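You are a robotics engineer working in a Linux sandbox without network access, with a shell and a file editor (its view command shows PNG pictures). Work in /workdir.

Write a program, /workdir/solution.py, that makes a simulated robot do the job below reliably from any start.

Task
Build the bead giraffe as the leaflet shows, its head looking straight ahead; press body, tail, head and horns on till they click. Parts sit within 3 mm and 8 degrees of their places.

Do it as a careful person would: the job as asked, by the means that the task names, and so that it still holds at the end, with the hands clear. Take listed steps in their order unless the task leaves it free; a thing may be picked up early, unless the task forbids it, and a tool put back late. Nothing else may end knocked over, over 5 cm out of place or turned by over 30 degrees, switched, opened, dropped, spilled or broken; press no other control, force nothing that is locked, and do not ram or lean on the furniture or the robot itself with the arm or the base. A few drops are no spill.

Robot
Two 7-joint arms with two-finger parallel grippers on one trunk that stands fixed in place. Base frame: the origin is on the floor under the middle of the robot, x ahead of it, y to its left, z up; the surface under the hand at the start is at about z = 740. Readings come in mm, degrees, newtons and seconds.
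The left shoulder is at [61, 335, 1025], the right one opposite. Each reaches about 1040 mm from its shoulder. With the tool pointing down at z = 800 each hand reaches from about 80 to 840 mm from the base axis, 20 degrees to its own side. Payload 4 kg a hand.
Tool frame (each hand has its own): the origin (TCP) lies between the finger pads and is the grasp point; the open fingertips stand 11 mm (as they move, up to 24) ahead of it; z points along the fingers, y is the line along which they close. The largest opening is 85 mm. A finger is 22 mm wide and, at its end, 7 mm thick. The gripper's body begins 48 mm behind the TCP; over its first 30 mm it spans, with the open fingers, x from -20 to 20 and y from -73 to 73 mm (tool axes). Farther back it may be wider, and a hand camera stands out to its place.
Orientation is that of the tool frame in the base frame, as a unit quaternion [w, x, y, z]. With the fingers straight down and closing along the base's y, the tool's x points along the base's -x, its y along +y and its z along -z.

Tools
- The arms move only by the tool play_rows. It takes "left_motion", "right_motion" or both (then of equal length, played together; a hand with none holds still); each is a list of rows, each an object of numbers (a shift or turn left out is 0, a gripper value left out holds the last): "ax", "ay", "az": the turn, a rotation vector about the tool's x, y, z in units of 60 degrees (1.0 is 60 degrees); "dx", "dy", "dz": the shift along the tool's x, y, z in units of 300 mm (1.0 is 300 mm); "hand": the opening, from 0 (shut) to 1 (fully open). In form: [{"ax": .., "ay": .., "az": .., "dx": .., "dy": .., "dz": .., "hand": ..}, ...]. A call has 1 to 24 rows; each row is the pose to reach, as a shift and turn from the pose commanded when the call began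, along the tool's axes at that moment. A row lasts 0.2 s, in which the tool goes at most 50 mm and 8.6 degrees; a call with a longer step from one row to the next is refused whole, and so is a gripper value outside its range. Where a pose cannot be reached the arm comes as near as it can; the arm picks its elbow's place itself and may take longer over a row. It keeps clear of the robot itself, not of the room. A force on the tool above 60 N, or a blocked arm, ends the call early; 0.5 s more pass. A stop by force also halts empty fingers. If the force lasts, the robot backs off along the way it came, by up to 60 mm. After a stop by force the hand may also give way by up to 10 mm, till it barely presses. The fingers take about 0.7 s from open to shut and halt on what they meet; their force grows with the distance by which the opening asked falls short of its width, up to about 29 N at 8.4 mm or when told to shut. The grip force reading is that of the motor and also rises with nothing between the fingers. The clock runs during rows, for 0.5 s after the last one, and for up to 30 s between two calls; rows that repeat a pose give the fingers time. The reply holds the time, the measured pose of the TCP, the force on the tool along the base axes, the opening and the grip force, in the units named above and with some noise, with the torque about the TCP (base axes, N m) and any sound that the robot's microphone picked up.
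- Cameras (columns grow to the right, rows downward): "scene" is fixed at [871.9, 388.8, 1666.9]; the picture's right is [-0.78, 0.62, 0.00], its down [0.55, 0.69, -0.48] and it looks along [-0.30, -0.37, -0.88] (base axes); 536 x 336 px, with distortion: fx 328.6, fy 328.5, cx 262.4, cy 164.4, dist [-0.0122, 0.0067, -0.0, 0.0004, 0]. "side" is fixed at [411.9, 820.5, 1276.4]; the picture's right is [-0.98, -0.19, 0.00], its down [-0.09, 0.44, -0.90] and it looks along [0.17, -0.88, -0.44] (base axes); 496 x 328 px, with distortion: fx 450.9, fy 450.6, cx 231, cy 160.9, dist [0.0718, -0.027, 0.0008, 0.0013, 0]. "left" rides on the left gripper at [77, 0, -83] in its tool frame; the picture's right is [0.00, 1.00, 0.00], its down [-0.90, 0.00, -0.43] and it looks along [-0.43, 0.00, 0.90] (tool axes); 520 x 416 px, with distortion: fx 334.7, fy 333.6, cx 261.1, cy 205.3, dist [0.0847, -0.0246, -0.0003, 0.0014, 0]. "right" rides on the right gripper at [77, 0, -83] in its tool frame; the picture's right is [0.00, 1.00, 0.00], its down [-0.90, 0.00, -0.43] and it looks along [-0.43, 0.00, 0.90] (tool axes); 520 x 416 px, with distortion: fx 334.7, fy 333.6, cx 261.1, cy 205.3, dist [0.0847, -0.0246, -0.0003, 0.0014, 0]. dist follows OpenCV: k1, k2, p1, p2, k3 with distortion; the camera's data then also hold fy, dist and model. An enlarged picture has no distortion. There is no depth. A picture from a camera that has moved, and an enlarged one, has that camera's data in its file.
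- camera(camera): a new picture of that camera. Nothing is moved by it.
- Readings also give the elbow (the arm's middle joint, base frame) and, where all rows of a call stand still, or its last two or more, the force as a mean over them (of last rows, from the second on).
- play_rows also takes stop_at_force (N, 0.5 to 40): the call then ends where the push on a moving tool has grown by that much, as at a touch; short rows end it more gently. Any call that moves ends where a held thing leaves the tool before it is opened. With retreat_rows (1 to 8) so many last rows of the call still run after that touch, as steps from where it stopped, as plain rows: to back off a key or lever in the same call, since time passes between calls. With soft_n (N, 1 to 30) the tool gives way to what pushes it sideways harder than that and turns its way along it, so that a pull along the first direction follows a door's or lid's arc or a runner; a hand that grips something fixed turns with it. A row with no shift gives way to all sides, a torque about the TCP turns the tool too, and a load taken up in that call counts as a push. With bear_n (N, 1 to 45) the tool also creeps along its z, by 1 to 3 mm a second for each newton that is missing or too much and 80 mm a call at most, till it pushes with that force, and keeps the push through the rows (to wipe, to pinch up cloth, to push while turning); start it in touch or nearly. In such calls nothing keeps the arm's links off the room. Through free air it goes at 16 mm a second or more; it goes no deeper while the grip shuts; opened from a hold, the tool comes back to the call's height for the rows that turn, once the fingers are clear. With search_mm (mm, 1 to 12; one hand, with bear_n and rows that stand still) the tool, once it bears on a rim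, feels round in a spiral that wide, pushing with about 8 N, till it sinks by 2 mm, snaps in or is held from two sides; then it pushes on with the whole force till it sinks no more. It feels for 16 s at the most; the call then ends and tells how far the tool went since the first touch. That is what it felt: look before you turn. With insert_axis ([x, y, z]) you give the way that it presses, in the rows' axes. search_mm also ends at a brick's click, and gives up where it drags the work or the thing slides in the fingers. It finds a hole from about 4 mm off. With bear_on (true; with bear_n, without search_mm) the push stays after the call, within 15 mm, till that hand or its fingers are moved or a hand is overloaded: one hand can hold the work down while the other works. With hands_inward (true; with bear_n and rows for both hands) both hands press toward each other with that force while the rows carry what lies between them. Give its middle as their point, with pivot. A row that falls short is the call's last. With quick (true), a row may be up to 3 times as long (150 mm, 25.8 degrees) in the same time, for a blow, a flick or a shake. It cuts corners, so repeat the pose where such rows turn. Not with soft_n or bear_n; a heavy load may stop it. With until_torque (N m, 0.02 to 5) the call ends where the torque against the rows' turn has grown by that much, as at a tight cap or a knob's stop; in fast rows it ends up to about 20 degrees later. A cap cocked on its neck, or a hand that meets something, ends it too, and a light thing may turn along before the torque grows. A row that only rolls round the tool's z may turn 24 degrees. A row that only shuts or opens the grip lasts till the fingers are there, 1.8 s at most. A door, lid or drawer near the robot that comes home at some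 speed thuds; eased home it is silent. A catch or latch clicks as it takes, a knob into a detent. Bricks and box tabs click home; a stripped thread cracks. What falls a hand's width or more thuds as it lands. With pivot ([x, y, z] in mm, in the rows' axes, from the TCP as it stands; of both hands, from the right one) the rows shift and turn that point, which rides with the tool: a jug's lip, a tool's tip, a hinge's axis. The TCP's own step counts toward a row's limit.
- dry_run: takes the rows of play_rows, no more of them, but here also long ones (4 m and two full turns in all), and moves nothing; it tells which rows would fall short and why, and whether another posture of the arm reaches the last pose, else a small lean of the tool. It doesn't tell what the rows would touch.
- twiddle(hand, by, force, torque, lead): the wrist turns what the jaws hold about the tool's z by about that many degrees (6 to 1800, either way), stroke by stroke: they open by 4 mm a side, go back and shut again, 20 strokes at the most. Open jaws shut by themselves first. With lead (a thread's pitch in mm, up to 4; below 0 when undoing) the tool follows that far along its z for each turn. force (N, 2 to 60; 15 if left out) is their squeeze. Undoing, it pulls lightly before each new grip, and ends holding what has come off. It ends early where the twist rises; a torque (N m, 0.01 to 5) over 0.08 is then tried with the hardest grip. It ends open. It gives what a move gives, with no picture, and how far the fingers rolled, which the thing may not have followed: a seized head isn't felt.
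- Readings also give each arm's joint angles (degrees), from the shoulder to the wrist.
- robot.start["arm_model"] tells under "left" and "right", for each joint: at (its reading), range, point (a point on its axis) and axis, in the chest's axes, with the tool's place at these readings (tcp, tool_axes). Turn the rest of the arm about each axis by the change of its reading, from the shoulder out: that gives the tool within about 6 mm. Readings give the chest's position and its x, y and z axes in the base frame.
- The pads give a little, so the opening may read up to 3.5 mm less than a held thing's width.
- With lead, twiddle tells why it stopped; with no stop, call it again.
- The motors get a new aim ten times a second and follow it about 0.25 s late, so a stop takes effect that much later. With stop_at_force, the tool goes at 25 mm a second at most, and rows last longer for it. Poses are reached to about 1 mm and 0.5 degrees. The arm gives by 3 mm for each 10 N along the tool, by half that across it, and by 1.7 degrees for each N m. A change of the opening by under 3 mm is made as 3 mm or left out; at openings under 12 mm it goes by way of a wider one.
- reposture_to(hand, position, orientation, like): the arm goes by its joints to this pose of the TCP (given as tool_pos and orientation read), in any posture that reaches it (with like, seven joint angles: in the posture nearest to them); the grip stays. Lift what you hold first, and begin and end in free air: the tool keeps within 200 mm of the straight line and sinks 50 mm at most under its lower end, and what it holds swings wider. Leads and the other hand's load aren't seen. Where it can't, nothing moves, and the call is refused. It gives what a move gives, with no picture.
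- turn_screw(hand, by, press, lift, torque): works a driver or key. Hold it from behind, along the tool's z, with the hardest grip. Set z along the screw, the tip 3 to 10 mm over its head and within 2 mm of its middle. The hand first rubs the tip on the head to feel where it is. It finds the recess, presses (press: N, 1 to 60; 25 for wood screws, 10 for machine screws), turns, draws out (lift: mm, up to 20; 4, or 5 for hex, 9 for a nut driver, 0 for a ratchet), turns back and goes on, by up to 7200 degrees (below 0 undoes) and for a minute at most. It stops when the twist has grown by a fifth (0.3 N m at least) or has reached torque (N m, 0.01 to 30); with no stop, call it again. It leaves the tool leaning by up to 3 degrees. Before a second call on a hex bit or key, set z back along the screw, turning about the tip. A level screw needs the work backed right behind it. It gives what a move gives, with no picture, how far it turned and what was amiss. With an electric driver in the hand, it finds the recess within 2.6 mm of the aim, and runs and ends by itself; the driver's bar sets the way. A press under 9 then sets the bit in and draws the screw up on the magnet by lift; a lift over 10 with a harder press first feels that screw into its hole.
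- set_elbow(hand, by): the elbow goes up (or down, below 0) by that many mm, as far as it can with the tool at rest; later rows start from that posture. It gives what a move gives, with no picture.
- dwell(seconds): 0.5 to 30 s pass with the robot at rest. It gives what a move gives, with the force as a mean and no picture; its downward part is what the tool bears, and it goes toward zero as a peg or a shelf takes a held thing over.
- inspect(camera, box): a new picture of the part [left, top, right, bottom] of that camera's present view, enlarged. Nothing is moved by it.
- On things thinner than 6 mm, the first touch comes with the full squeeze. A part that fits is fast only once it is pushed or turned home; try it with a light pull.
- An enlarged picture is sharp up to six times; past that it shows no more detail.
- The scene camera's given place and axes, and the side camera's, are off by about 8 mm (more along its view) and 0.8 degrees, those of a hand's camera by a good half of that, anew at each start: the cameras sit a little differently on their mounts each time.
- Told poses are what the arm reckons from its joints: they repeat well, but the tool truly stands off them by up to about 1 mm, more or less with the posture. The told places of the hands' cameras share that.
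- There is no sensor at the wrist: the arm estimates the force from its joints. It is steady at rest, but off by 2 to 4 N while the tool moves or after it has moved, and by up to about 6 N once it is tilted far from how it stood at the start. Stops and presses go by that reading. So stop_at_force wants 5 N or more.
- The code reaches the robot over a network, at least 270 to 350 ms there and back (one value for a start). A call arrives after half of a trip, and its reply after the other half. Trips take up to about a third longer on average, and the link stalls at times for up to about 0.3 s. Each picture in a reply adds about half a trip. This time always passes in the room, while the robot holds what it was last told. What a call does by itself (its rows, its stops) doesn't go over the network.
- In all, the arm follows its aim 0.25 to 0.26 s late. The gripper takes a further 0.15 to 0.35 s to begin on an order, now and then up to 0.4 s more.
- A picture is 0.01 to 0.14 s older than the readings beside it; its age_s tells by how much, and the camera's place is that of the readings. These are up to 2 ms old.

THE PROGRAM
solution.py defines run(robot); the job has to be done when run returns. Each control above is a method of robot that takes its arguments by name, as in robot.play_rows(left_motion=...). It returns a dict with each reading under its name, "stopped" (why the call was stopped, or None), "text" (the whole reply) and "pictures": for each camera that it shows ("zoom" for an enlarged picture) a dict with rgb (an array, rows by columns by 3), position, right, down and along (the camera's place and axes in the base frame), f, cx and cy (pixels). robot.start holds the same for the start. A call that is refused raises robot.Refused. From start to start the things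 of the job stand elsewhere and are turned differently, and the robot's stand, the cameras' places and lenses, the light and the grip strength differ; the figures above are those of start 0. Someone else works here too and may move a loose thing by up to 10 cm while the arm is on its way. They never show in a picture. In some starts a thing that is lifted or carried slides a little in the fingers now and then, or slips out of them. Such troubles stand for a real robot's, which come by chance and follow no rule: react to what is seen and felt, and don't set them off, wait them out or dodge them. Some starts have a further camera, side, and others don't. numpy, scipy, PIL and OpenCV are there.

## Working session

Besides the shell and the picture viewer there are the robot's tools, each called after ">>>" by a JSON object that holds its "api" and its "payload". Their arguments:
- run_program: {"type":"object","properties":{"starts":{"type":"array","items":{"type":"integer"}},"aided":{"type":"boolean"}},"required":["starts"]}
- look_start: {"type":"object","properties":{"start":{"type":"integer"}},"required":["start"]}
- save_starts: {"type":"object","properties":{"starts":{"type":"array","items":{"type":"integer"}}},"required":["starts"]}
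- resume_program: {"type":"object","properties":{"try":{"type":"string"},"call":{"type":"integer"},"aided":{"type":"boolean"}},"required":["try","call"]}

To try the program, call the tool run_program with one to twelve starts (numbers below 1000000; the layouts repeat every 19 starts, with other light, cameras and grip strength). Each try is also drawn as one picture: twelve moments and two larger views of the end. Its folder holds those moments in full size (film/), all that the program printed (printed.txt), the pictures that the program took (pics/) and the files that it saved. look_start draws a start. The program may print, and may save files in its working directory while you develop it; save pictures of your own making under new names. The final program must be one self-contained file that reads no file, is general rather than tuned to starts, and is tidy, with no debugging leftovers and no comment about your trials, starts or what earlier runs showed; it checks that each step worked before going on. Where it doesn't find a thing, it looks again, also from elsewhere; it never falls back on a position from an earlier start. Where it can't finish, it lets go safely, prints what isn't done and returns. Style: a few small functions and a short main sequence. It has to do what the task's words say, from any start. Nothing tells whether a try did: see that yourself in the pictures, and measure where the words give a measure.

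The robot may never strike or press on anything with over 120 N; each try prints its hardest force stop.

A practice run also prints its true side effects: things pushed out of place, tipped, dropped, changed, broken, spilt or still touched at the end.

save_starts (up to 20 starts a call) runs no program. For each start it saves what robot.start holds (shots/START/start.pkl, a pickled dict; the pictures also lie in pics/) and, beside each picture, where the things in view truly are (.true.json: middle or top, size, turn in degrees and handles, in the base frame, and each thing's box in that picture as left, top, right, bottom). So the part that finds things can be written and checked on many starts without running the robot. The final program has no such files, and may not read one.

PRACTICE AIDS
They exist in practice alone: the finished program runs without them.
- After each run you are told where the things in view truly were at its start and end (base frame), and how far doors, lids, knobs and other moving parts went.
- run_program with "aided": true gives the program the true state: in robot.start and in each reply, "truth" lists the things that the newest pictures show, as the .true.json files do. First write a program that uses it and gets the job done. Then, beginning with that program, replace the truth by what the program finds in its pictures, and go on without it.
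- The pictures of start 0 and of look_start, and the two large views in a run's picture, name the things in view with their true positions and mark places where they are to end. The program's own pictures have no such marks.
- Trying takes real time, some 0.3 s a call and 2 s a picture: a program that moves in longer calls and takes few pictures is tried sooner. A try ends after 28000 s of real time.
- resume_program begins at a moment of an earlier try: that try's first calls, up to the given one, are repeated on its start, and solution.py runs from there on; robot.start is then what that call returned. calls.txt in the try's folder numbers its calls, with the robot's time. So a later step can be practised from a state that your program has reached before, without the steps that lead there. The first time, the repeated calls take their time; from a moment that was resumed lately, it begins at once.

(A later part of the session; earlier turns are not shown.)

```bash
cd /workdir; cat src/50_search.py src/60_world.py
```

```text
# ---------------------------------------------------------------- finding things

TABLE, MAT, MAT_SIZE = 740.0, 746.0, np.array([300.0, 600.0])
CELL = 3.0
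AREA = np.array([(240, -570), (1000, 570)])

# The ways a part can rest: a turn that lays it on a side, and the headings worth trying.
ROUND, HALF = range(0, 360, 15), range(0, 180, 30)
SIDES = [0 * X, 90 * X, -90 * X, 90 * Y, -90 * Y, 180 * X]
RESTS = {'body': [(side, ROUND) for side in SIDES[:5]], 'head': [(side, ROUND) for side in SIDES],
         'block': [(0 * X, ROUND[:12])], 'horn': [(90 * Y, ROUND[::2])], 'tail': [(78 * Y, ROUND[::2])],
         'leg': [(0 * X, [0]), (90 * Y, ROUND[:12]), (30 * Y, [-30, 0, 30]), (55 * Y, [-30, 0, 30])],
         **dict.fromkeys(('hoof', 'orange', 'yellow'), [(0 * X, [0]), (90 * Y, HALF)])}


def floor_under(points, supports):
    """The height of the highest support under each point."""
    heights = np.full(points.shape[:-1], TABLE)
    for support in supports:
        local = apply(inverse(support.pose), points[..., :2] @ np.eye(2, 3) + support.centre[2] * Z)
        heights[support.bulk.distance(local) < -1] = support.centre[2] + support.bulk.half[2]
    return heights


def resting(thing, R):
    """The thing turned by R, standing at the origin."""
    thing = thing.at(pose(R=R))
    return thing.at(pose(-np.r_[thing.centre[:2], thing.corners()[:, 2].min()], R))


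def settle(thing, supports, most=3.0):
    """The thing as it must rest on a support, if it was seen about so."""
    R, half = thing.pose[:3, :3], thing.bulk.half
    lying = thing.bulk.lathed and abs(R[2, 2]) < 0.5
    up = unit(Z - R[:, 2] * R[2, 2]) if lying else max((*R.T, *-R.T), key=lambda axis: axis[2])
    if thing.kind not in PEGS and angle(up, Z) < (125 / half.max() if lying or not thing.bulk.lathed else 12):
        thing = thing.at(moved(thing.pose, np.r_[0, 0, 0, swing(up, Z)], thing.centre))
    gap = gap_under(thing, supports)
    return thing.at(shifted(thing.pose, -gap * Z)) if abs(gap) < most else thing


def gap_under(thing, supports):
    points = thing.corners() if thing.kind in PEGS else apply(thing.pose, thing.bulk.skin(3)[:, :3])
    return (points[:, 2] - floor_under(points, supports)).min()


def top_views(views, colours, area, height, known=()):
    """For each cell of a level grid, the share of the views that show each colour there, known things left out."""
    shape = ((area[1] - area[0]) / CELL).astype(int)
    total = np.zeros((*shape, len(colours) + 1), np.float32)
    for view in views:
        free = 1 - view.cover([view.fingers, *known])
        images = np.dstack([view.channels[colour] * free for colour in colours] + [255 * free])
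        total += view.ground(images, np.r_[area[0], height], CELL, shape)
    return np.moveaxis(total[..., :-1] / np.maximum(total[..., -1:], 300), -1, 0)


def top_view(views, colour, height):
    return top_views(views, [colour], AREA, height)[0]


class Footprints:
    """A top view of the parts that are not known yet, each cut a little above what it rests on."""

    def __init__(self, views, area, known, supports, furniture):
        cells = area[0] + CELL * np.moveaxis(np.indices(((area[1] - area[0]) / CELL).astype(int)), 0, -1)
        floors = floor_under(cells, supports)
        self.places = np.dstack([cells, floors])
        ground = furniture[0].distance(self.places - 50 * Z) < -12
        for leaflet in furniture[2:]:
            ground &= leaflet.distance(self.places + 8 * Z) > 0
        self.filled = ground * sum((floors == floor) * ramp(top_views(views, (WARM, YELLOW, RED), area, floor + 8, known), 0.5, 0.9)
                                   for floor in np.unique(floors))

    def spots(self):
        """The middles of the filled patches, the fullest first."""
        blurred = ndimage.gaussian_filter(self.filled[WARM], 1.5) + 1e-6 * self.places.sum(-1)
        peaks = (blurred > 0.2) & (blurred == ndimage.maximum_filter(blurred, 7))
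        return self.places[peaks][np.argsort(-blurred[peaks])]

    def guess(self, kind, R, allowed):
        """How well a kind of thing, turned by R, fills the plan at best, and the thing put there."""
        thing = resting(Thing(kind, pose()), R)
        n = int(thing.bulk.half.max() / CELL) + 7
        gap = thing.distance(np.dstack([*(np.indices((2 * n + 1,) * 2) - n) * CELL, np.full((2 * n + 1,) * 2, 8)]))
        inside, around = gap < 0.5, (gap > 3) & (gap < 8)
        inside, around = inside / inside.sum(), around / around.sum()
        response = (cv2.filter2D(self.filled[WARM], -1, 0.5 * inside - 0.7 * around, borderType=cv2.BORDER_CONSTANT)
                    + cv2.filter2D(self.filled[thing.bulk.colour], -1, 0.5 * inside, borderType=cv2.BORDER_CONSTANT))[allowed]
        return response.max(), thing.at(shifted(thing.pose, self.places[allowed][response.argmax()]))

    def guesses(self, kinds, spot, radius):
        """Likely poses of these kinds of things near a spot."""
        allowed, found = np.linalg.norm(self.places[..., :2] - spot[:2], axis=-1) < radius, []
        for kind in kinds:
            for side, headings in RESTS[kind]:
                tried = [self.guess(kind, turn(heading * Z) @ turn(side), allowed) for heading in headings]
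                found += sorted(tried, key=lambda pair: -pair[0])[:6]
        least = max(0.6 * max(score for score, _ in found), 0.08)
        return [thing for score, thing in found if score > least]


def recognise(guesses, views, others, supports):
    """The guess that the views confirm best once it is fitted to them."""
    def judged(thing, count, reaches):
        seen = best_views(views, thing.centre, count)
        thing = fit(thing, seen, reaches)
        near = [other for other in others if other.distance(thing.centre) < 100]
        thing.score = match(thing, seen, near) * ramp(abs(gap_under(thing, supports)), 12, 2) * (len(seen) > 1)
        return thing

    rough = [judged(thing, 4, (5, 4, 3, 2) if thing.kind in SMALL else (12, *COARSE, 2)) for thing in guesses]
    fine = [judged(thing, 7, FINE) for thing in sorted(rough, key=lambda thing: -thing.score)[:4]]
    return max(fine, key=lambda thing: thing.score, default=None)


def fullest(image, size):
    """Where a window of a size holds most of a top view."""
    share = cv2.blur(image, tuple(int(s / CELL) for s in size[::-1]), borderType=cv2.BORDER_CONSTANT)
    return AREA[0] + CELL * np.array(np.unravel_index(share.argmax(), share.shape))


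def find_base(views, shape):
    middle = np.r_[fullest(top_view(views, GREEN, MAT + 15), (135, 135)), MAT - 2]
    seen = best_views(views, middle + 20 * Z, 6)
    if len(seen) < 2:
        raise Trouble('the base is not in sight')
    bases = [Thing('base', pose(middle, turn(yaw * Z)), shape) for yaw in range(0, 360, 30)]
    bases = [fit(base, seen, (20, 15, 12, *COARSE), (20, 20, 0.2, 0.2, 0.2, 20)) for base in bases]
    return max(bases, key=lambda base: sum(match(fit(base, [view], COARSE[2:]), [view]) for view in seen))


def find_furniture(views):
    """Table, mat and the two leaflets, as solids."""
    grey, green, corner = top_view(views, GREY, TABLE + 4), top_view(views, PALE, TABLE + 4), AREA[0]
    rough, grey = fullest(grey - 3 * green, MAT_SIZE), grey - green > 0.5
    table, mat = (corner + CELL * np.argwhere(ndimage.binary_opening(mask, iterations=3)) for mask in (green > 0.7, grey))
    middle, _, yaw = cv2.minAreaRect(np.float32(mat[(np.abs(mat - rough) < MAT_SIZE / 2 + 14).all(1)]))
    things = [Thing('table', pose(), [box((*table.min(0), 600), (1300, table[:, 1].max(), TABLE))]),
              Thing('mat', pose((*middle, 0), turn(((yaw + 45) % 90 - 45) * Z)), [box((*-MAT_SIZE / 2, 700), (*MAT_SIZE / 2, MAT))])]
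    edge = middle[0] + MAT_SIZE[0] / 2
    first = int((edge + 12 - corner[0]) / CELL)
    feet = corner[0] + CELL * (first - 0.5 + grey[first:].argmax(0))
    across = corner[1] + CELL * np.arange(grey.shape[1]) - middle[1]
    for side in (-1, 1):
        use = grey[first:].any(0) & (across * side > 0)
        foot, slant = least_squares(lambda p: np.r_[p[0] + p[1] * across[use] - feet[use], p[1]],
                                    (np.median(np.r_[feet[use], edge + 30]), 0), loss='cauchy', f_scale=2).x
        low, high = sorted((0, 520 * side))
        T = pose((foot, middle[1], TABLE), turn(-np.degrees(slant) * Z) @ turn(-62 * Y))
        things.append(Thing('leaflet', T, [box((0, low, -200), (420, high, 0))]))
    return things


# ---------------------------------------------------------------- the table and what is on it

STOCK = Counter(body=1, block=1, head=1, hoof=4, leg=4, orange=3, yellow=3, horn=2, tail=1)
SURVEY = [(330, 400, 10), (520, 400, 10), (680, 400, 10), (660, 120, 10), (520, 120, 10), (330, 120, 10),
          (420, 200, 190), (570, 200, 190), (720, 200, 190)]
TILES = [(0, 0, 325, 260), (195, 0, 520, 260)]
BASE_VIEWS = [(200, 28, 0), (290, 0, 0), (200, 0, 0), (110, 0, 0), (110, 28, 0), (20, 0, 15), (20, 28, -10)]
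SURE, LIKELY = 0.6, 0.4


class World:
    def __init__(self, robot):
        self.arms = [Arm(robot, self, side) for side in ('left', 'right')]
        self.furniture = [Thing('unseen', pose(), [box((150, -700, 600), (1200, 700, TABLE + 150))]),
                          Thing('unseen', pose((800, 0, TABLE), turn(-55 * Y)), [box((0, -700, -300), (450, 700, 0))])]
        self.giraffe, self.built, self.loose = None, [], []

    @property
    def supports(self):
        return [self.furniture[1], self.giraffe]

    def things(self):
        return self.loose + [self.giraffe] * (self.giraffe is not None)

    def obstacles(self):
        return self.furniture + self.things()

    def around(self, thing):
        return [other for other in self.things() if other is not thing and other.distance(thing.centre) < 150]

    def missing(self):
        return STOCK - Counter(thing.kind for thing in self.loose + self.built)

    def remove(self, thing):
        if thing is self.giraffe:
            self.giraffe = None
        else:
            self.loose.remove(thing)

    def add(self, thing):
        if thing.kind == 'base':
            self.giraffe = settle(thing, self.supports[:1], 8)
        else:
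            self.loose.append(settle(thing, self.supports, 8))

    def attach(self, step):
        self.built.append(step)
        self.giraffe = Thing('base', self.giraffe.pose, self.giraffe.shape + [solid.shifted(step.seat) for solid in SHAPES[step.kind]])

    def use(self, arm):
        """Gets the other arm out of the way."""
        self.arms[arm is self.arms[0]].park()
        return arm

    # -- taking pictures

    def survey(self, arm):
        """Pictures of the arm's side of the table."""
        views, side = [], self.use(arm).outward[1]
        for x, y, spin in SURVEY:
            places = [np.array([x, y * side, z]) for z in (1000, 1060)]
            if arm.visit(pose(p, arm.leaning(spin * side, lean + 18 * (x > 700), p)) for p in places for lean in range(0, 40, 6)):
                views += [arm.picture(tile) for tile in TILES]
        return views

    def orbit(self, arm, place, size, reach, angles):
        """Pictures of a place, one for each spin, lean and angle aside that the arm can take."""
        side = self.use(arm).outward[1]
        return [arm.zoom(place, size) for spin, lean, aside in angles
                if arm.visit(arm.viewpoint(arm.leaning(spin * side, tilt, place), place, far, 12, aside)
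                             for far in (reach, reach + 70) for tilt in range(lean, 50, 7))]

    def look_over(self):
        """Calibrates the hand cameras and finds furniture, base and parts."""
        views = []
        for arm in self.arms:
            own = self.survey(arm)
            arm.white = white_of(own)
            views += [view.develop() for view in own]
        base, furniture, places = find_base(views, SHAPES['base']), find_furniture(views), []
        for arm in self.arms:
            close = self.orbit(arm, base.centre + 37 * Z, 150, 270, BASE_VIEWS)
            base = calibrate(arm, base, close, furniture[1:2])
            if len(close) < 3 or match(base, close) < LIKELY:
                raise Trouble('the base was not seen well')
            places.append(base.centre)
        for arm, place in zip(self.arms, places):
            arm.offset = np.mean(places, 0) - place
            arm.aim = shifted(arm.aim, arm.offset)
        self.furniture, self.giraffe = find_furniture(views), base.at(shifted(base.pose, arm.offset))
        self.take_stock(views)

    def look_again(self):
        """Finds the giraffe and the loose parts anew."""
        views = [view for arm in self.arms for view in self.survey(arm)]
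        self.giraffe = max((recognise([guess], views, [], self.supports[:1])
                            for guess in (self.giraffe, find_base(views, self.giraffe.shape))), key=lambda found: found.score)
        self.giraffe = settle(self.giraffe, self.supports[:1])
        self.take_stock(views)

    def look_closer(self, place, size=130):
        place = np.r_[place[:2], MAT + 10]
        arm = min(self.arms, key=lambda arm: np.linalg.norm(arm.shoulder - place))
        views = self.orbit(arm, place, size, 170 + size / 2, [(10, 20, 0), (70, 0, -15), (190, 0, 0), (250, 15, 15)])
        self.interpret(views, place[:2] + [[-0.6 * size], [0.6 * size]])

    # -- making sense of them

    def footprints(self, views, area):
        near = [thing for thing in self.things() if np.abs(thing.centre[:2] - area.mean(0)).max() < np.ptp(area, axis=0).max() / 2 + 150]
        return Footprints(views, area, near, self.supports, self.furniture)

    def adopt(self, guesses, views, least):
        """Adds the best of the guesses to the loose things, if the views confirm it and its place is free."""
        thing = recognise(guesses, views, self.things(), self.supports)
        if thing and thing.score > least and all(other.distance(thing.centre) > 2 for other in self.obstacles()):
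            self.loose.append(settle(thing, self.supports))

    def interpret(self, views, area):
        """Checks the known things in an area against new views, and looks for further ones."""
        for thing in list(self.loose):
            if (np.clip(thing.centre[:2], *area) == thing.centre[:2]).all() and len(best_views(views, thing.centre, 3)) > 2:
                self.loose.remove(thing)
                self.adopt([thing], views, SURE if thing.kind in SMALL else LIKELY)
        for kind in ('body', 'block', 'head'):
            if self.missing()[kind]:
                self.adopt(self.footprints(views, area).guesses([kind], area.mean(0), np.inf), views, LIKELY)
        for spot in self.footprints(views, area).spots():
            prints = self.footprints(best_views(views, spot, 9), spot[:2] + [[-48], [48]])
            self.adopt(prints.guesses(SMALL, spot, 14), views, LIKELY)

    def take_stock(self, views):
        """Interprets a survey, and looks closer at doubtful things and, while parts are missing, at unexplained spots."""
        self.interpret(views, AREA)
        for thing in list(self.loose):
            if thing in self.loose and thing.kind in SMALL and thing.score < SURE:
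                self.look_closer(thing.centre)
        visited = [np.zeros(3)]
        while self.missing() and len(visited) < 12:
            spots = [spot for spot in self.footprints(views, AREA).spots() if np.linalg.norm(visited - spot, axis=1).min() > 30]
            if not spots:
                break
            visited.append(spots[0])
            self.look_closer(spots[0])
```

```bash
cd /workdir; cat src/70_plan.py src/80_skills.py src/90_main.py
```

```text
# ---------------------------------------------------------------- choosing grasps

# A step puts a part's origin at a seat on the base. The part first meets its mates, the rod tips
# or the hole, when it is higher by entry. Parts that click are pressed at a point of their own.
Step = namedtuple('Step', 'kind seat mates entry press', defaults=(None,))
HEAD_SEAT = np.subtract(NECK_ROD, NECK_SOCKET)
STEPS = [
    *(Step('hoof', (x, y, 20), [(x, y, 94)], 74) for x, y in LEG_RODS),
    *(Step('leg', (x, y, 36), [(x, y, 94)], 58) for x, y in LEG_RODS),
    Step('body', (0, 0, 81), [(x, y, 94) for x, y in LEG_RODS], 13, (-5, 0, 36)),
    Step('tail', (*TAIL_HOLE, 117), [(*TAIL_HOLE, 117)], PIN, (0, 0, 28.7)),
    *(Step(kind, (*NECK_ROD, 117 + 16 * i), [(*NECK_ROD, 226)], 109 - 16 * i) for i, kind in enumerate(('orange', 'yellow') * 3)),
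    Step('head', (*HEAD_SEAT, 213), [(*NECK_ROD, 226)], 13, (*NECK_SOCKET, 28)),
    *(Step('horn', (*HEAD_SEAT + xy, 241), [(*HEAD_SEAT + xy, 241)], PIN, (0, 0, 22.8)) for xy in HORN_HOLES),
]

# Where a part can be pinched: the middle, the line of closing, the width there, and how little it is liked.
PINCHES = {
    'base': [((33, 0, 45), Y, 44, 0), ((-33, 0, 45), Y, 34, 0)],
    'hoof': [((0, 0, 8), Y, 21, 0), ((0, 0, 11), Y, 21, 0.4), ((0, 0, 13), Y, 21, 1), ((0, 0, 8), Z, 16, 1)],
    'leg': [((0, 0, 30), Y, 18, 0), ((0, 0, 21), Y, 18, 0.2), ((0, 0, 38), Y, 18, 0.3), ((0, 0, 22.5), Z, 45, 1)],
    'orange': [((0, 0, 8), Y, 24, 0), ((0, 0, 11.5), Y, 24, 0.5), ((0, 0, 8), Z, 16, 1)],
    'body': [((-15, 0, 20), Y, 54, 0), ((-28, 0, 20), Y, 54, 0.4), ((-10, 0, 18), Z, 36, 0)]
            + [((*NECK_ROD, z), X, 6, z / 100) for z in (52, 66, 85, 110)],
    'head': [((-4, 0, 15), Y, 35.4, 0), ((8, 0, 15), Y, 35.4, 0.4), ((0, 0, 14), Z, 28, 0)],
    'horn': [((0, 0, 16), Y, 12.2, 0), ((0, 0, 6.7), Z, 32, 1)],
    'tail': [((0, 0, 19.7), Y, 18, 0), ((0, 0, 9.7), Z, 38, 1)],
}
PINCHES['yellow'] = PINCHES['orange']

# How a part is set down: upright if that can be done, else on a side from which it can be raised.
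STANCES = {'base': [0 * X], 'body': [0 * X, 90 * X, -90 * X], 'head': [0 * X, 90 * Y], 'horn': [90 * Y], 'tail': [78 * Y],
           **dict.fromkeys(BEADS, [0 * X, 90 * Y])}
SPINS = np.array([pose(R=turn(heading * Z)) for heading in ROUND])
PLAY, HOVER = 7, 55

Grip = namedtuple('Grip', 'pose width')
Move = namedtuple('Move', 'cost arm part grip take put')


def grips(kind):
    """The hand's poses in a part's frame, their widths and their costs."""
    found = []
    for middle, across, width, cost in PINCHES[kind]:
        start = np.c_[np.cross(across, -Z), across, -Z] if across is not Z else np.c_[Y, Z, X]
        spins = [0] if kind in SMALL else [0, 180]
        pitches = [0] if kind in SMALL and across is Z else range(-180, 180, 10)
        for spin, pitch, aside, (depth, shallow) in itertools.product(spins, pitches, (0, -6, 6), ((8, 0), (4.5, 0.1), (2.8, 0.8))):
            T = pose(middle, start @ turn(spin * Z) @ turn(pitch * Y)) @ pose((aside, 0, depth - fingertip(width)))
            found.append((T, width, cost + shallow + abs(aside) / 25))
    return map(np.array, zip(*found))


def likenesses(part, flipped):
    """The changes of a part's frame after which it looks the same."""
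    if part.kind not in SMALL:
        return np.eye(4)[None]
    flip = pose(2 * part.bulk.middle, turn(180 * X))
    return np.concatenate([SPINS, flip @ SPINS]) if flipped and part.kind in BEADS else SPINS


def effort(world, arm, poses, widths):
    """What hand poses cost the arm; infinite where it cannot take them or the fingertips would meet the table."""
    lean = angle(poses[..., :3, 2], -Z)
    cost = arm.strain(poses) + arm.strain(poses + pose(45 * Z) - pose()) + np.where(lean < 100, 0.3 * (lean / 45) ** 2, np.inf)
    for barred in arm.barred:
        cost[np.abs(poses - barred)[..., :3, :].reshape(*cost.shape, 12) @ np.tile((1, 1, 1, 0.02), 3) < 1.2] = np.inf
    free = np.isfinite(cost)
    widths = np.broadcast_to(widths, cost.shape)[free]
    for x, y in itertools.product((-11, 11), (-1, 1)):
        corner = np.stack([np.full(len(widths), x), y * (widths / 2 + 9), fingertip(widths), np.ones(len(widths))], -1)
        corner = (poses[free] @ corner[..., None])[:, :3, 0]
        cost[free] += np.where(corner[:, 2] > floor_under(corner, world.supports[:1]) + 1.2, 0, np.inf)
    return cost


def crowding(world, poses, width, things):
    """What nearness to things costs for hands that go through rows of poses."""
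    points = hand_skin(width + PLAY)
    gaps = clearance(poses, points, things + world.furniture[2:], 8).reshape(len(poses), -1).min(1)
    floors = clearance(poses[:, 0], points, world.furniture[:2], 2)
    return np.where((gaps > 0.5) & (floors > 0.8), 2 * ramp(gaps, 8, 0) ** 2, np.inf)


def way_in(poses):
    """The poses through which a hand takes or leaves a thing on the table."""
    return np.stack([poses, poses @ pose(-25 * Z), poses @ pose(-HOVER * Z), poses + pose(30 * Z) - pose()], 1)


def way_on(world, step, poses):
    """The poses through which a hand puts a part on, given those in which the part would be home."""
    heights = (0 if step.press else step.entry - 14, step.entry, step.entry + 25)
    return np.stack([poses + pose(height * world.giraffe.pose[:3, 2]) - pose() for height in heights], 1)


def ranked(costs, poses, further, count=24):
    """The best poses with their costs, once the further cost of the most promising ones is added."""
    order = [i for i in np.argsort(costs)[:count] if np.isfinite(costs[i])]
    totals = costs[order] + further(poses[order]) if order else []
    return sorted(((total, poses[i]) for total, i in zip(totals, order) if np.isfinite(total)), key=lambda pair: pair[0])


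def cheapest(world, part, placings, liking=lambda arm, poses: 0):
    """The best move that takes a part up and puts it down in one of the ways that placings ranks."""
    poses, widths, costs = grips(part.kind)
    others, alone = [thing for thing in world.things() if thing is not part], [part.at(pose())]
    takes = part.pose @ likenesses(part, True)[:, None] @ poses
    best = Move(np.inf, *[None] * 5)
    for arm in sorted(world.arms, key=lambda arm: np.linalg.norm(arm.shoulder - part.centre)):
        efforts = effort(world, arm, takes, widths) + costs + liking(arm, poses)
        for i in np.argsort(efforts.min(0)):
            if efforts[:, i].min() >= best.cost:
                break
            grip = Grip(poses[i], widths[i])
            if clearance(grip.pose, hand_skin(grip.width + 3), alone, 2)[0] < 0.3:
                continue
            puts = placings(arm, grip, best.cost - efforts[:, i].min())
            found = puts and ranked(efforts[:, i], takes[:, i], lambda T: crowding(world, way_in(T), grip.width, others))
            if found and found[0][0] + puts[0][0] < best.cost:
                best = Move(found[0][0] + puts[0][0], arm, part, grip, found[0][1], puts[0][1])
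    return best


def mountings(world, arm, step, part, grip, budget=np.inf):
    """The hand's poses in which a part, gripped so, would be home."""
    poses = world.giraffe.pose @ pose(step.seat) @ likenesses(part, False) @ grip.pose
    others = [thing for thing in world.things() if thing is not part]
    costs = effort(world, arm, poses + pose(step.entry * Z) - pose(), grip.width)
    return ranked(np.where(costs < budget, costs, np.inf), poses,
                  lambda T: crowding(world, way_on(world, step, T), grip.width, others))


def plan_mount(world, step, part):
    def poor_view(arm, poses):
        slant = angle(apply(poses, arm.mount[None, :3, 3])[:, 0], Z)
        return 3 * ramp(slant, 30, 15) + 3 * ramp(slant, 60, 90)

    return cheapest(world, part, lambda arm, grip, budget: mountings(world, arm, step, part, grip, budget), poor_view)


def free_places(world, part, stance):
    """Poses in which a part can be set down on a level floor with room around it, and their costs."""
    spots = np.stack(np.meshgrid(np.arange(380, 740, 20.0), np.arange(-400, 401, 20.0), TABLE), -1).reshape(-1, 3)
    spots[:, 2] = floor_under(spots, world.supports[:1])
    headings = SPINS[:1] if part.kind in BEADS and not stance.any() else SPINS
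    model = resting(part, turn(stance))
    poses = (np.array([pose(spot) for spot in spots])[:, None] @ headings).reshape(-1, 4, 4)
    moved_by = np.linalg.norm(poses[:, :3, 3] - part.centre, axis=1)
    if part.kind == 'base':
        costs = moved_by / 60 + angle(poses[:, :3, 0], part.pose[:3, 0]) / 45
    else:
        costs = moved_by / 400 + ramp(poses[:, 0, 3], 560, 760) + (1 + (poses[:, :3, :3] @ model.pose[:3, 2])[:, 0]) / 4
    keep = np.argsort(costs)[:4000]
    poses, costs = poses[keep], costs[keep]
    rim = apply(poses, model.skin(25)[:, :3] * (1, 1, 0) + 6 * unit(model.skin(25)[:, :3] * (1, 1, 0)))
    level = (floor_under(rim, world.supports[:1]) == poses[:, 2:3, 3]).all(1) & (world.furniture[0].distance(rim - 70 * Z).max(1) < -40)
    poses, costs = poses[level] @ shifted(model.pose, 1.5 * Z), costs[level]
    others = [thing for thing in world.things() if thing is not part] + world.furniture[2:]
    gaps = clearance(poses, part.at(pose()).skin(22), others, 45)
    costs = costs + np.where(gaps > 8, 2 * ramp(gaps, 45, 5) ** 2, np.inf)
    keep = np.argsort(costs)[:60]
    return poses[keep], costs[keep]


def plan_shift(world, part):
    """The best move that sets a part down at a free place, as nearly upright as can be."""
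    others = [thing for thing in world.things() if thing is not part]
    for stance in STANCES[part.kind]:
        places, costs = free_places(world, part, stance)
        goals = (places[:, None] @ likenesses(part, False)).reshape(-1, 4, 4)
        costs = np.repeat(costs, len(goals) // max(len(costs), 1))

        def placings(arm, grip, budget):
            totals = costs + effort(world, arm, goals @ grip.pose, grip.width)
            return ranked(np.where(totals < budget, totals, np.inf), goals @ grip.pose,
                          lambda T: crowding(world, way_in(T), grip.width, others), 8)

        move = cheapest(world, part, placings)
        if move.arm:
            return move


# ---------------------------------------------------------------- handling parts

ON_TABLE = (8, 8, 0.02, 0.02, 0.02, 15)
NUDGES = [(0, 0), (0.8, 0), (-0.8, 0), (0, 0), (1.6, 0), (-1.6, 0), (0, 0.9), (0, -0.9)]


def upright(part):
    return abs(part.pose[2, 2]) > 0.9999 if part.kind in BEADS else part.pose[2, 2] > 0.9999


def span(thing):
    return 2 * np.linalg.norm(thing.corners() - thing.centre, axis=1).max()


def pick(world, move):
    """Checks from close by where the part is, grips it and lifts it."""
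    arm, grip = world.use(move.arm), move.grip
    part, around = move.part.at(move.take @ inverse(grip.pose)), world.around(move.part)
    room = clearance(move.take, hand_skin(grip.width + PLAY), around, 9)[0]
    arm.barred.append(move.take)
    if not arm.travel(move.take @ pose(-HOVER * Z), [move.take], grip.width + PLAY + 2 * max(room - 4, 0)):
        raise Trouble(f'no way to the {part.kind}')
    view = arm.zoom(part.centre, span(part) + 25)
    seen = fit(part, [view], (6, 4, *FINE), ON_TABLE, others=[view.fingers, *around])
    if match(seen, [view], around) < 0.35 or np.linalg.norm(seen.centre - part.centre) > 6:
        arm.barred.pop()
        raise Trouble(f'the {part.kind} is not where it was', part.centre)
    take = seen.pose @ grip.pose
    arm.glide(take @ pose(-24 * Z))
    if arm.feel(take, 8, 4) > 2:
        arm.glide(take @ pose(-HOVER * Z))
        raise Trouble(f'the fingers met something near the {part.kind}', part.centre)
    arm.grip(0)
    if not -5 < arm.opening - grip.width < 2:
        arm.grip(grip.width + PLAY + 4)
        arm.glide(take @ pose(-HOVER * Z))
        raise Trouble(f'the {part.kind} was missed', part.centre)
    arm.barred.pop()
    miss = (inverse(arm.pose) @ take)[:3, 3] * (1, 0, 1)
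    arm.load, arm.source = part.at(pose(miss) @ inverse(grip.pose)), take
    world.remove(move.part)
    arm.glide(shifted(take, 25 * Z), 10)


def let_go(arm):
    arm.load = None
    arm.grip(arm.opening + PLAY + 3)


def set_down(world, arm, put):
    """Lowers the held part at a pose of the hand until it stands, and leaves it there."""
    if not arm.travel(shifted(put, 25 * Z), [put]):
        arm.barred.append(put)
        raise Trouble(f'no way to set the {arm.load.kind} down')
    arm.glide(shifted(put, 10 * Z), 10)
    arm.feel(shifted(put, -2.5 * Z), 6, 1.5)
    part = arm.held(arm.pose)
    let_go(arm)
    world.add(part)
    arm.glide(arm.aim @ pose(-HOVER * Z), 15)


def shift(world, move):
    pick(world, move)
    set_down(world, move.arm, move.put)


def seating(world, arm, step, near):
    """The hand's pose near a given one in which the held part would be home."""
    goal = world.giraffe.pose @ pose(step.seat)
    if arm.load.kind in SMALL:
        held = (near @ arm.load.pose)[:3, :3]
        goal[:3, :3] = turn(swing(held[:, 2], goal[:3, 2])) @ held
    return goal @ inverse(arm.load.pose)


def raised(world, T, height):
    return shifted(T, height * world.giraffe.pose[:3, 2])


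def lookout(world, arm, step, home):
    """A pose above the seat from which the camera sees the part's mates past part and fingers."""
    mates = apply(world.giraffe.pose, step.mates)
    points = np.concatenate([mates + 6 * axis for axis in (X, Y, -X, -Y, 0 * Z)])
    away = unit((mates.mean(0) - point(home, arm.mount[:3, 3])) * (1, 1, 0))
    poses = [shifted(raised(world, home, step.entry + up), back * away)
             for up, back in sorted(itertools.product((22, 32, 45), (0, 12, 25, 40, 60, 80)), key=sum)]
    poses = [T for T in poses if np.isfinite(arm.strain(T)) and clearance(T, arm.skin(), world.obstacles())[0] > 5] or poses
    return max(poses, key=lambda T: in_sight(points, point(T, arm.mount[:3, 3]), [arm.held(T), arm.fingers(T)]).sum())


def sight(world, arm, step):
    """Measures, with the same camera, how the part lies in the hand and where its mates are."""
    held, mates = arm.held(arm.pose), apply(world.giraffe.pose, step.mates)
    close = arm.zoom(held.centre, span(held) + 15)
    held = fit(held, [close], (6, 4, *FINE), (0.5, 0.5, 1.5, 1, 3, 1), arm.pose[:3, :3], [close.fingers, world.giraffe])
    arm.load = held.at(inverse(arm.pose) @ held.pose)
    wide, hiding = arm.zoom(mates.mean(0) - 25 * Z, 170), [close.fingers, held]
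    giraffe = fit(world.giraffe, [wide], COARSE + FINE[:3], (8, 8, 0.1, 0.02, 0.02, 8), others=hiding + world.around(world.giraffe))
    if match(giraffe, [wide], hiding) < 0.25:
        raise Trouble('the giraffe is not where it was')
    near = arm.zoom(apply(giraffe.pose, step.mates).mean(0), 50 + np.ptp(mates, axis=0).max())
    world.giraffe = fit(giraffe, [near], FINE, (2, 2, 0.02, 0.02, 0.02, 0.5), others=hiding, focus=np.array(step.mates))


def engage(world, arm, step):
    """Lowers the held part onto its rods or into its hole; returns the hand's pose for the part being home."""
    grip = Grip(inverse(arm.load.pose), arm.opening + 2)
    for _, home in mountings(world, arm, step, arm.load, grip)[:4]:
        if arm.travel(lookout(world, arm, step, home), [raised(world, home, step.entry - 9)]):
            break
        arm.barred.append(raised(world, home, step.entry))
    else:
        raise Trouble(f'no way to bring the {step.kind} to its place')
    for along, across in NUDGES:
        if not along:
            arm.glide(lookout(world, arm, step, home), 15)
            sight(world, arm, step)
        ahead = unit(np.cross(home[:3, 1], Z))
        home = seating(world, arm, step, home)
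        aim = shifted(home, along * ahead + across * home[:3, 1])
        arm.glide(raised(world, aim, step.entry + 20), 15)
        arm.glide(raised(world, aim, step.entry + 4), 8)
        if arm.feel(raised(world, aim, step.entry - 6), 6, 1) < 2.5:
            return aim
        arm.glide(raised(world, aim, step.entry + 20), 10)
    raise Trouble(f'the {step.kind} would not go on', world.giraffe.centre)


def lowest_release(world, arm, step, home):
    heights = np.arange(step.entry - 8, 0.5, -2.0)
    gaps = clearance([raised(world, home, height) for height in heights], hand_skin(arm.opening + PLAY + 3), world.obstacles(), 5)
    return heights[max(np.minimum.accumulate(gaps > 2).sum() - 1, 0)]


def mount(world, step, move):
    arm = move.arm
    pick(world, move)
    home = engage(world, arm, step)
    arm.feel(raised(world, home, 0 if step.press else lowest_release(world, arm, step, home)), 12, 2 if step.press else 5)
    away = lookout(world, arm, step, home)
    let_go(arm)
    world.attach(step)
    arm.glide(raised(world, home, step.entry + 25), 15)
    arm.glide(away)


# ---------------------------------------------------------------- the job

def next_move(world, step):
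    """The move that mounts a part for this step; parts are stood up or freed first where need be."""
    for attempt in range(5):
        parts = [thing for thing in world.loose if thing.kind == step.kind]
        if not parts:
            raise Trouble(f'no {step.kind} is in sight')
        parts.sort(key=lambda part: (not upright(part), np.linalg.norm(part.centre - world.giraffe.centre)))
        for part in parts:
            if part.kind in PEGS or upright(part):
                move = plan_mount(world, step, part)
                if move.cost < 4 + 3 * attempt:
                    return move
        move = next(filter(None, (plan_shift(world, part) for part in parts)), None)
        if not move or move.cost > 3:
            near = [thing for thing in world.around(parts[0]) if thing.kind not in ('base', 'block')
                    and parts[0].distance(thing.skin()[:, :3]).min() < 35]
            move = min(filter(None, [move] + [plan_shift(world, thing) for thing in near]), key=lambda move: move.cost, default=None)
        if not move:
            break
        shift(world, move)
    raise Trouble(f'no grasp was found for a {step.kind}')


def recover(world, trouble):
    """Puts back what a hand still holds, and looks at what may have changed."""
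    for arm in world.arms:
        if arm.load and arm.opening > 2:
            set_down(world, arm, arm.source)
        arm.load = None
    if trouble.place is not None:
        world.look_closer(trouble.place, 260)
    if trouble.place is None or world.missing():
        world.look_again()


def steps(world):
    """The leaflet's steps; of the horns, the one farther from the arm that fetches them comes first."""
    yield from STEPS[:-2]
    horns = [thing.centre for thing in world.loose if thing.kind == 'horn'] or [world.giraffe.centre]
    shoulder = min((arm.shoulder for arm in world.arms), key=lambda shoulder: np.linalg.norm(shoulder - np.mean(horns, 0)))
    yield from sorted(STEPS[-2:], key=lambda step: -np.linalg.norm(point(world.giraffe.pose, step.seat) - shoulder))


def do_step(world, step):
    mount(world, step, next_move(world, step))


def run(robot):
    world = World(robot)
    world.look_over()
    for step in steps(world):
        do_step(world, step)
```

```bash
cd /workdir; cat dev/build.py dev/t_common.py dev/t_survey.py dev/off.py dev/m.py dev/o12.py dev/o4.py dev/all.sh; ls runs; ls runs/014_start0 | head; ls data
```

```text
import sys,glob
files=sorted(glob.glob('/workdir/src/*.py'))
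s=''.join(open(f).read() for f in files)
open('/workdir/dev/sol.py','w').write(s)
for a in sys.argv[1:]: s+='\n\n'+open('/workdir/dev/'+a).read()
open('/workdir/solution.py','w').write(s)
compile(s,'solution.py','exec'); print(s.count('\n'),'lines')
np.set_printoptions(precision=1,suppress=True,linewidth=200)
class W0:
    def obstacles(self): return []
def tr(reply,name):
    return [(t['centre'],t['yaw'],t['tilt']) for t in reply['truth'] if name in t['name']]
def say(arm,tag):
    r=arm.reading; t=r['text']
    print(tag,'t=%.0f'%r['time'],arm.read('tool_pos'),'F',arm.read('contact_force'),'open',arm.opening,'|',r['stopped'],'|',' / '.join(l for l in t.split('\n') if not any(l.startswith(k) for k in('time','left_','right_','chest','truth')))[:400])
import pickle,time
class W0:
    def obstacles(self): return [Thing('table',pose(),[box((150,-700,600),(1200,700,890))]),Thing('leaflet',pose((800,0,740),turn(-55*Y)),[box((0,-700,-300),(450,700,0))])]
def run(robot):
    w=W0(); arms=[Arm(robot,w,s) for s in('left','right')]
    raw={}; insp=robot.inspect
    T=[t for t in robot.start['truth'] if 'base' in t['name']][0]; P=np.array(T['centre'])
    log=[]
    def picture(self,box):
        c=robot.inspect(camera=self.side,box=[float(b) for b in box])['pictures']['zoom']; log.append((tag,self.side,c))
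    Arm.picture=picture
    t=time.time()
    arms[1].park()
    for arm in arms:
        s=arm.outward[1]; tag='survey'
        for x,y,spin in [(330,400,0),(520,400,0),(680,400,0),(660,120,0),(520,120,0),(330,120,0),(420,200,180),(570,200,180),(720,200,180)]:
            p=np.array([x,y*s,1000.])
            if arm.visit(pose(p,arm.leaning(s*(spin+10),l+(18 if x>700 else 0),p)) for l in range(0,40,6)):
                for b in([0,0,325,260],[195,0,520,260]): arm.picture(b)
            else: print('no view',arm.side,x,y,spin)
        tag='cal'
        for spin,lean,aside in [(200,28,0),(290,0,0),(200,0,0),(110,0,0),(110,28,0),(20,0,15),(20,28,-10)]:
            if arm.visit(arm.viewpoint(arm.leaning(s*spin,l,P),P,270,12,aside) for l in range(lean,50,6)): arm.zoom(P,150)
            else: print('no cal',arm.side,spin,lean)
        arm.park()

    pickle.dump(dict(log=log,start=robot.start),open('survey.pkl','wb'))
import os; os.environ['OMP_NUM_THREADS']=os.environ['OPENBLAS_NUM_THREADS']='1'
import pickle,sys,time; sys.path.insert(0,'/workdir/dev')
from mont import *
from sol import *
cv2.setNumThreads(1)
np.set_printoptions(precision=2,suppress=True,linewidth=200)
class A:
    def __init__(s): s.correction=np.eye(4); s.white=np.ones(3); s.opening=85; s.offset=np.zeros(3); s.pose=pose()
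    fingers=Arm.fingers
MOUNT=pose((77,0,-83),np.array([[0,1,0],[-.902,0,-.432],[-.432,0,.902]]).T)
def load(n):
    d=pickle.load(open(f'/workdir/data/s{n}.pkl','rb')); arms={'left':A(),'right':A()}; V={}
    for t,s,c in d['log']:
        arms[s].pose=camera_pose(c)@inverse(MOUNT); V.setdefault((t,s),[]).append(View(c,arms[s]))
    for s,a in arms.items():
        a.white=white_of(V['survey',s])
        for v in V['survey',s]+V['cal',s]: v.develop()
    return d,arms,V
def draw(view,things,gain=1.4,reach=1.5,others=()):
    im=np.clip(view.rgb*gain/view.arm.white,0,255).astype(np.uint8)
    for t in things:
        E=edges_of(t,view,reach,others)
        for p,o,s,w in zip(view.project(E.place)[0],E.offset,E.strength,E.weight):
            if w>0: im[int(round(p[1])),int(round(p[0]))]=(0,0,255) if s>0 and abs(o)<.6 else (255,0,255)
    return im
def tilt(t): return angle(t.pose[:3,2],Z)
def yaw(t): return np.degrees(np.arctan2(t.pose[1,0],t.pose[0,0]))
def world(n):
    d,arms,V=load(n); S=V['survey','left']+V['survey','right']
    for s,c in pickle.load(open(f'/workdir/data/c{n}.pkl','rb')).items(): arms[s].correction,arms[s].offset=c
    w=World.__new__(World); w.built=[]; w.loose=[]; w.furniture=find_furniture(S)
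    T=[t for t in d['start']['truth'] if 'base' in t['name']][0]
    w.giraffe=settle(fit(Thing('base',pose(np.array(T['centre'])-47*Z,turn(T['yaw']*Z))),V['cal','right'],(4,4,*FINE)),w.furniture[1:2])
    return d,arms,V,S,w
def check(n,d,w):
    nb=0; left=list(w.loose); out=[]; errs=[]
    for t in d['start']['truth']:
        k=t['name'].split()[0 if 'bead' in t['name'] else 1]
        if k=='base': continue
        if k=='neck': k=['orange','yellow'][nb%2]; nb+=1
        c=lambda x: point(x.pose,[0,0,72.5]) if x.kind=='body' and tilt(x)<10 else x.centre
        if k=='body': m=[x for x in left if x.kind==k]
        else: m=[x for x in left if x.kind==k and np.linalg.norm(x.centre-t['centre'])<6]
        if not m: out.append(f"MISSING {k} {t['centre']} {t['tilt']}"); continue
        x=m[0]; left.remove(x); ti=tilt(x); ti=min(ti,180-ti)
        if k!='body': errs.append(np.linalg.norm(x.centre-t['centre']))
        if abs(ti-min(t['tilt'],180-t["tilt"]))>12 or x.score<.5: out.append(f"{k} tilt {ti:.0f}/{t['tilt']} s{x.score:.2f}")
    print(n,'err max %.1f mean %.1f'%(max(errs),np.mean(errs)),out,'|',' '.join(f"{x.kind}({x.score:.2f},{tilt(x):.0f})"+('' if x.kind in('head','horn','tail','block') else str(x.centre.round())) for x in left))
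def beads(d):
    nb=0
    for t in d['start']['truth']:
        k=t['name'].split()[0]
        if k=='neck': k=['orange','yellow'][nb%2]; nb+=1
        if k in BEADS: th=Thing(k,pose()); yield th.at(pose(t['centre']-th.bulk.middle)),t['tilt']
def crops(views,place,things,size=90,out=200,count=7,gain=1.4):
    ims=[]; place=np.array(place,float)
    for v in best_views(views,place,count):
        p,q=v.project(place); k=out/(size*v.f/q[2])
        M=np.array([[k,0,out/2-k*p[0]],[0,k,out/2-k*p[1]]])
        im=cv2.warpAffine(np.clip(v.rgb*gain/v.arm.white,0,255).astype(np.uint8),M,(out,out),flags=cv2.INTER_CUBIC)
        for t in things:
            if t.distance(place)>size: continue
            E=edges_of(t,v,1.5)
            for u,o,s,w in zip(v.project(E.place)[0]@M[:,:2].T+M[:,2],E.offset,E.strength,E.weight):
                if w>0 and 0<u[0]<out-1 and 0<u[1]<out-1: cv2.circle(im,(int(round(u[0])),int(round(u[1]))),0,(0,0,255) if s>.3 and abs(o)<.8 else (255,0,255),-1)
        ims.append(im)
    return ims+[np.zeros((out,out,3),np.uint8)]*(count-len(ims))
import sys,glob; sys.path.insert(0,'/workdir/dev')
from mont import *
# usage: m.py out cols gain flip files...
out,cols,gain,flip=sys.argv[1],int(sys.argv[2]),float(sys.argv[3]),int(sys.argv[4])
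ims=[]
for f in sys.argv[5:]:
    im=cv2.imread(f)[...,::-1]
    if flip: im=im[::-1,::-1]
    im=np.clip(im*gain,0,255).astype(np.uint8).copy()
    cv2.putText(im,f.split('/')[-1][:-4],(3,14),0,.5,(0,255,255),1); ims.append(im)
mont(ims,cols,out)
from off import *
class FakeRobot:
    def __init__(s,start): s.start=start
def real_world(n):
    d=pickle.load(open(f'/workdir/data/s{n}.pkl','rb')); w=World(FakeRobot(d['start']))
    w.furniture,w.giraffe,w.loose=pickle.load(open(f'/workdir/data/w{n}.pkl','rb')); return w
def desc(m):
    if not m or not m.arm: return 'NONE'
    G=m.grip.pose; mid=point(G,[0,0,fingertip(m.grip.width)])
    return f"{m.arm.side[0]} c{m.cost:.1f} w{m.grip.width:.0f} lean{angle(m.take[:3,2],-Z):.0f}/{angle(m.put[:3,2],-Z):.0f} b{angle(point(G,m.arm.mount[:3,3]),Z):.0f}"
if __name__=='__main__':
  for n in map(int,sys.argv[1:]):
    w=real_world(n); out=[]; t0=time.time(); V=len(sys.argv)==2
    if not upright(w.giraffe):
        m=plan_shift(w,w.giraffe); out.append('base '+desc(m))
        if m: g=w.giraffe.at(m.put@inverse(m.grip.pose)); out[-1]+=f' by {np.linalg.norm(g.centre-w.giraffe.centre):.0f} {angle(g.pose[:3,0],w.giraffe.pose[:3,0]):.0f}'; w.giraffe=g
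    import sol
    def fake_shift(world,m):
        out.append(f'SHIFT {m.part.kind} {desc(m)}'); world.remove(m.part); world.add(m.part.at(m.put@inverse(m.grip.pose)))
    sol.shift=fake_shift
    for step in steps(w):
        t=time.time()
        try:
            m=next_move(w,step); w.remove(m.part)
            if V or m.cost>3: out.append(f'{step.kind} {desc(m)} t{time.time()-t:.0f}')
        except Trouble as e: out.append('TROUBLE '+str(e))
        w.attach(step)
    print(n,'t%.0f'%(time.time()-t0),*out,sep='\n' if V else ' | ')
from off import *
import sol
for n in map(int,sys.argv[1:]):
    d,arms,V,S,w=world(n); t=time.time(); sol.DEBUG=len(sys.argv)==2
    w.interpret(S,AREA); print('t%.0f'%(time.time()-t),end=' '); check(n,d,w)
    pickle.dump((w.furniture,w.giraffe,w.loose),open(f'/workdir/data/w{n}.pkl','wb'))
# usage: all.sh script.py
python3 $1 0 1 2 3 4 5 6 7 8 9 > /tmp/a.txt 2>&1 & python3 $1 10 11 12 13 14 15 16 17 18 > /tmp/b.txt 2>&1; wait; cat /tmp/a.txt /tmp/b.txt | tr -s ' ' | tr -d "'" | cut -c1-520
002_start0
003_start0
004_start14
004_start15
004_start2
004_start3
005_start0
006_start0
007_start0
008_start0
009_start6
010_start6
011_start0
012_start0
012_start1
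012_start2
012_start3
012_start4
012_start5
012_start6
012_start7
012_start8
012_start9
013_start10
013_start11
013_start12
013_start13
013_start14
013_start15
013_start16
013_start17
013_start18
014_start0
calls.txt
film
film.png
pics
printed.txt
solution.py
c0.pkl
c1.pkl
c10.pkl
c11.pkl
c12.pkl
c13.pkl
c14.pkl
c15.pkl
c16.pkl
c17.pkl
c18.pkl
c2.pkl
c3.pkl
c4.pkl
c5.pkl
c6.pkl
c7.pkl
c8.pkl
c9.pkl
s0.pkl
s1.pkl
s10.pkl
s11.pkl
s12.pkl
s13.pkl
s14.pkl
s15.pkl
s16.pkl
s17.pkl
s18.pkl
s2.pkl
s3.pkl
s4.pkl
s5.pkl
s6.pkl
s7.pkl
s8.pkl
s9.pkl
w0.pkl
w1.pkl
w10.pkl
w11.pkl
w12.pkl
w13.pkl
w14.pkl
w15.pkl
w16.pkl
w17.pkl
w18.pkl
w2.pkl
w3.pkl
w4.pkl
w5.pkl
w6.pkl
w7.pkl
w8.pkl
w9.pkl
```

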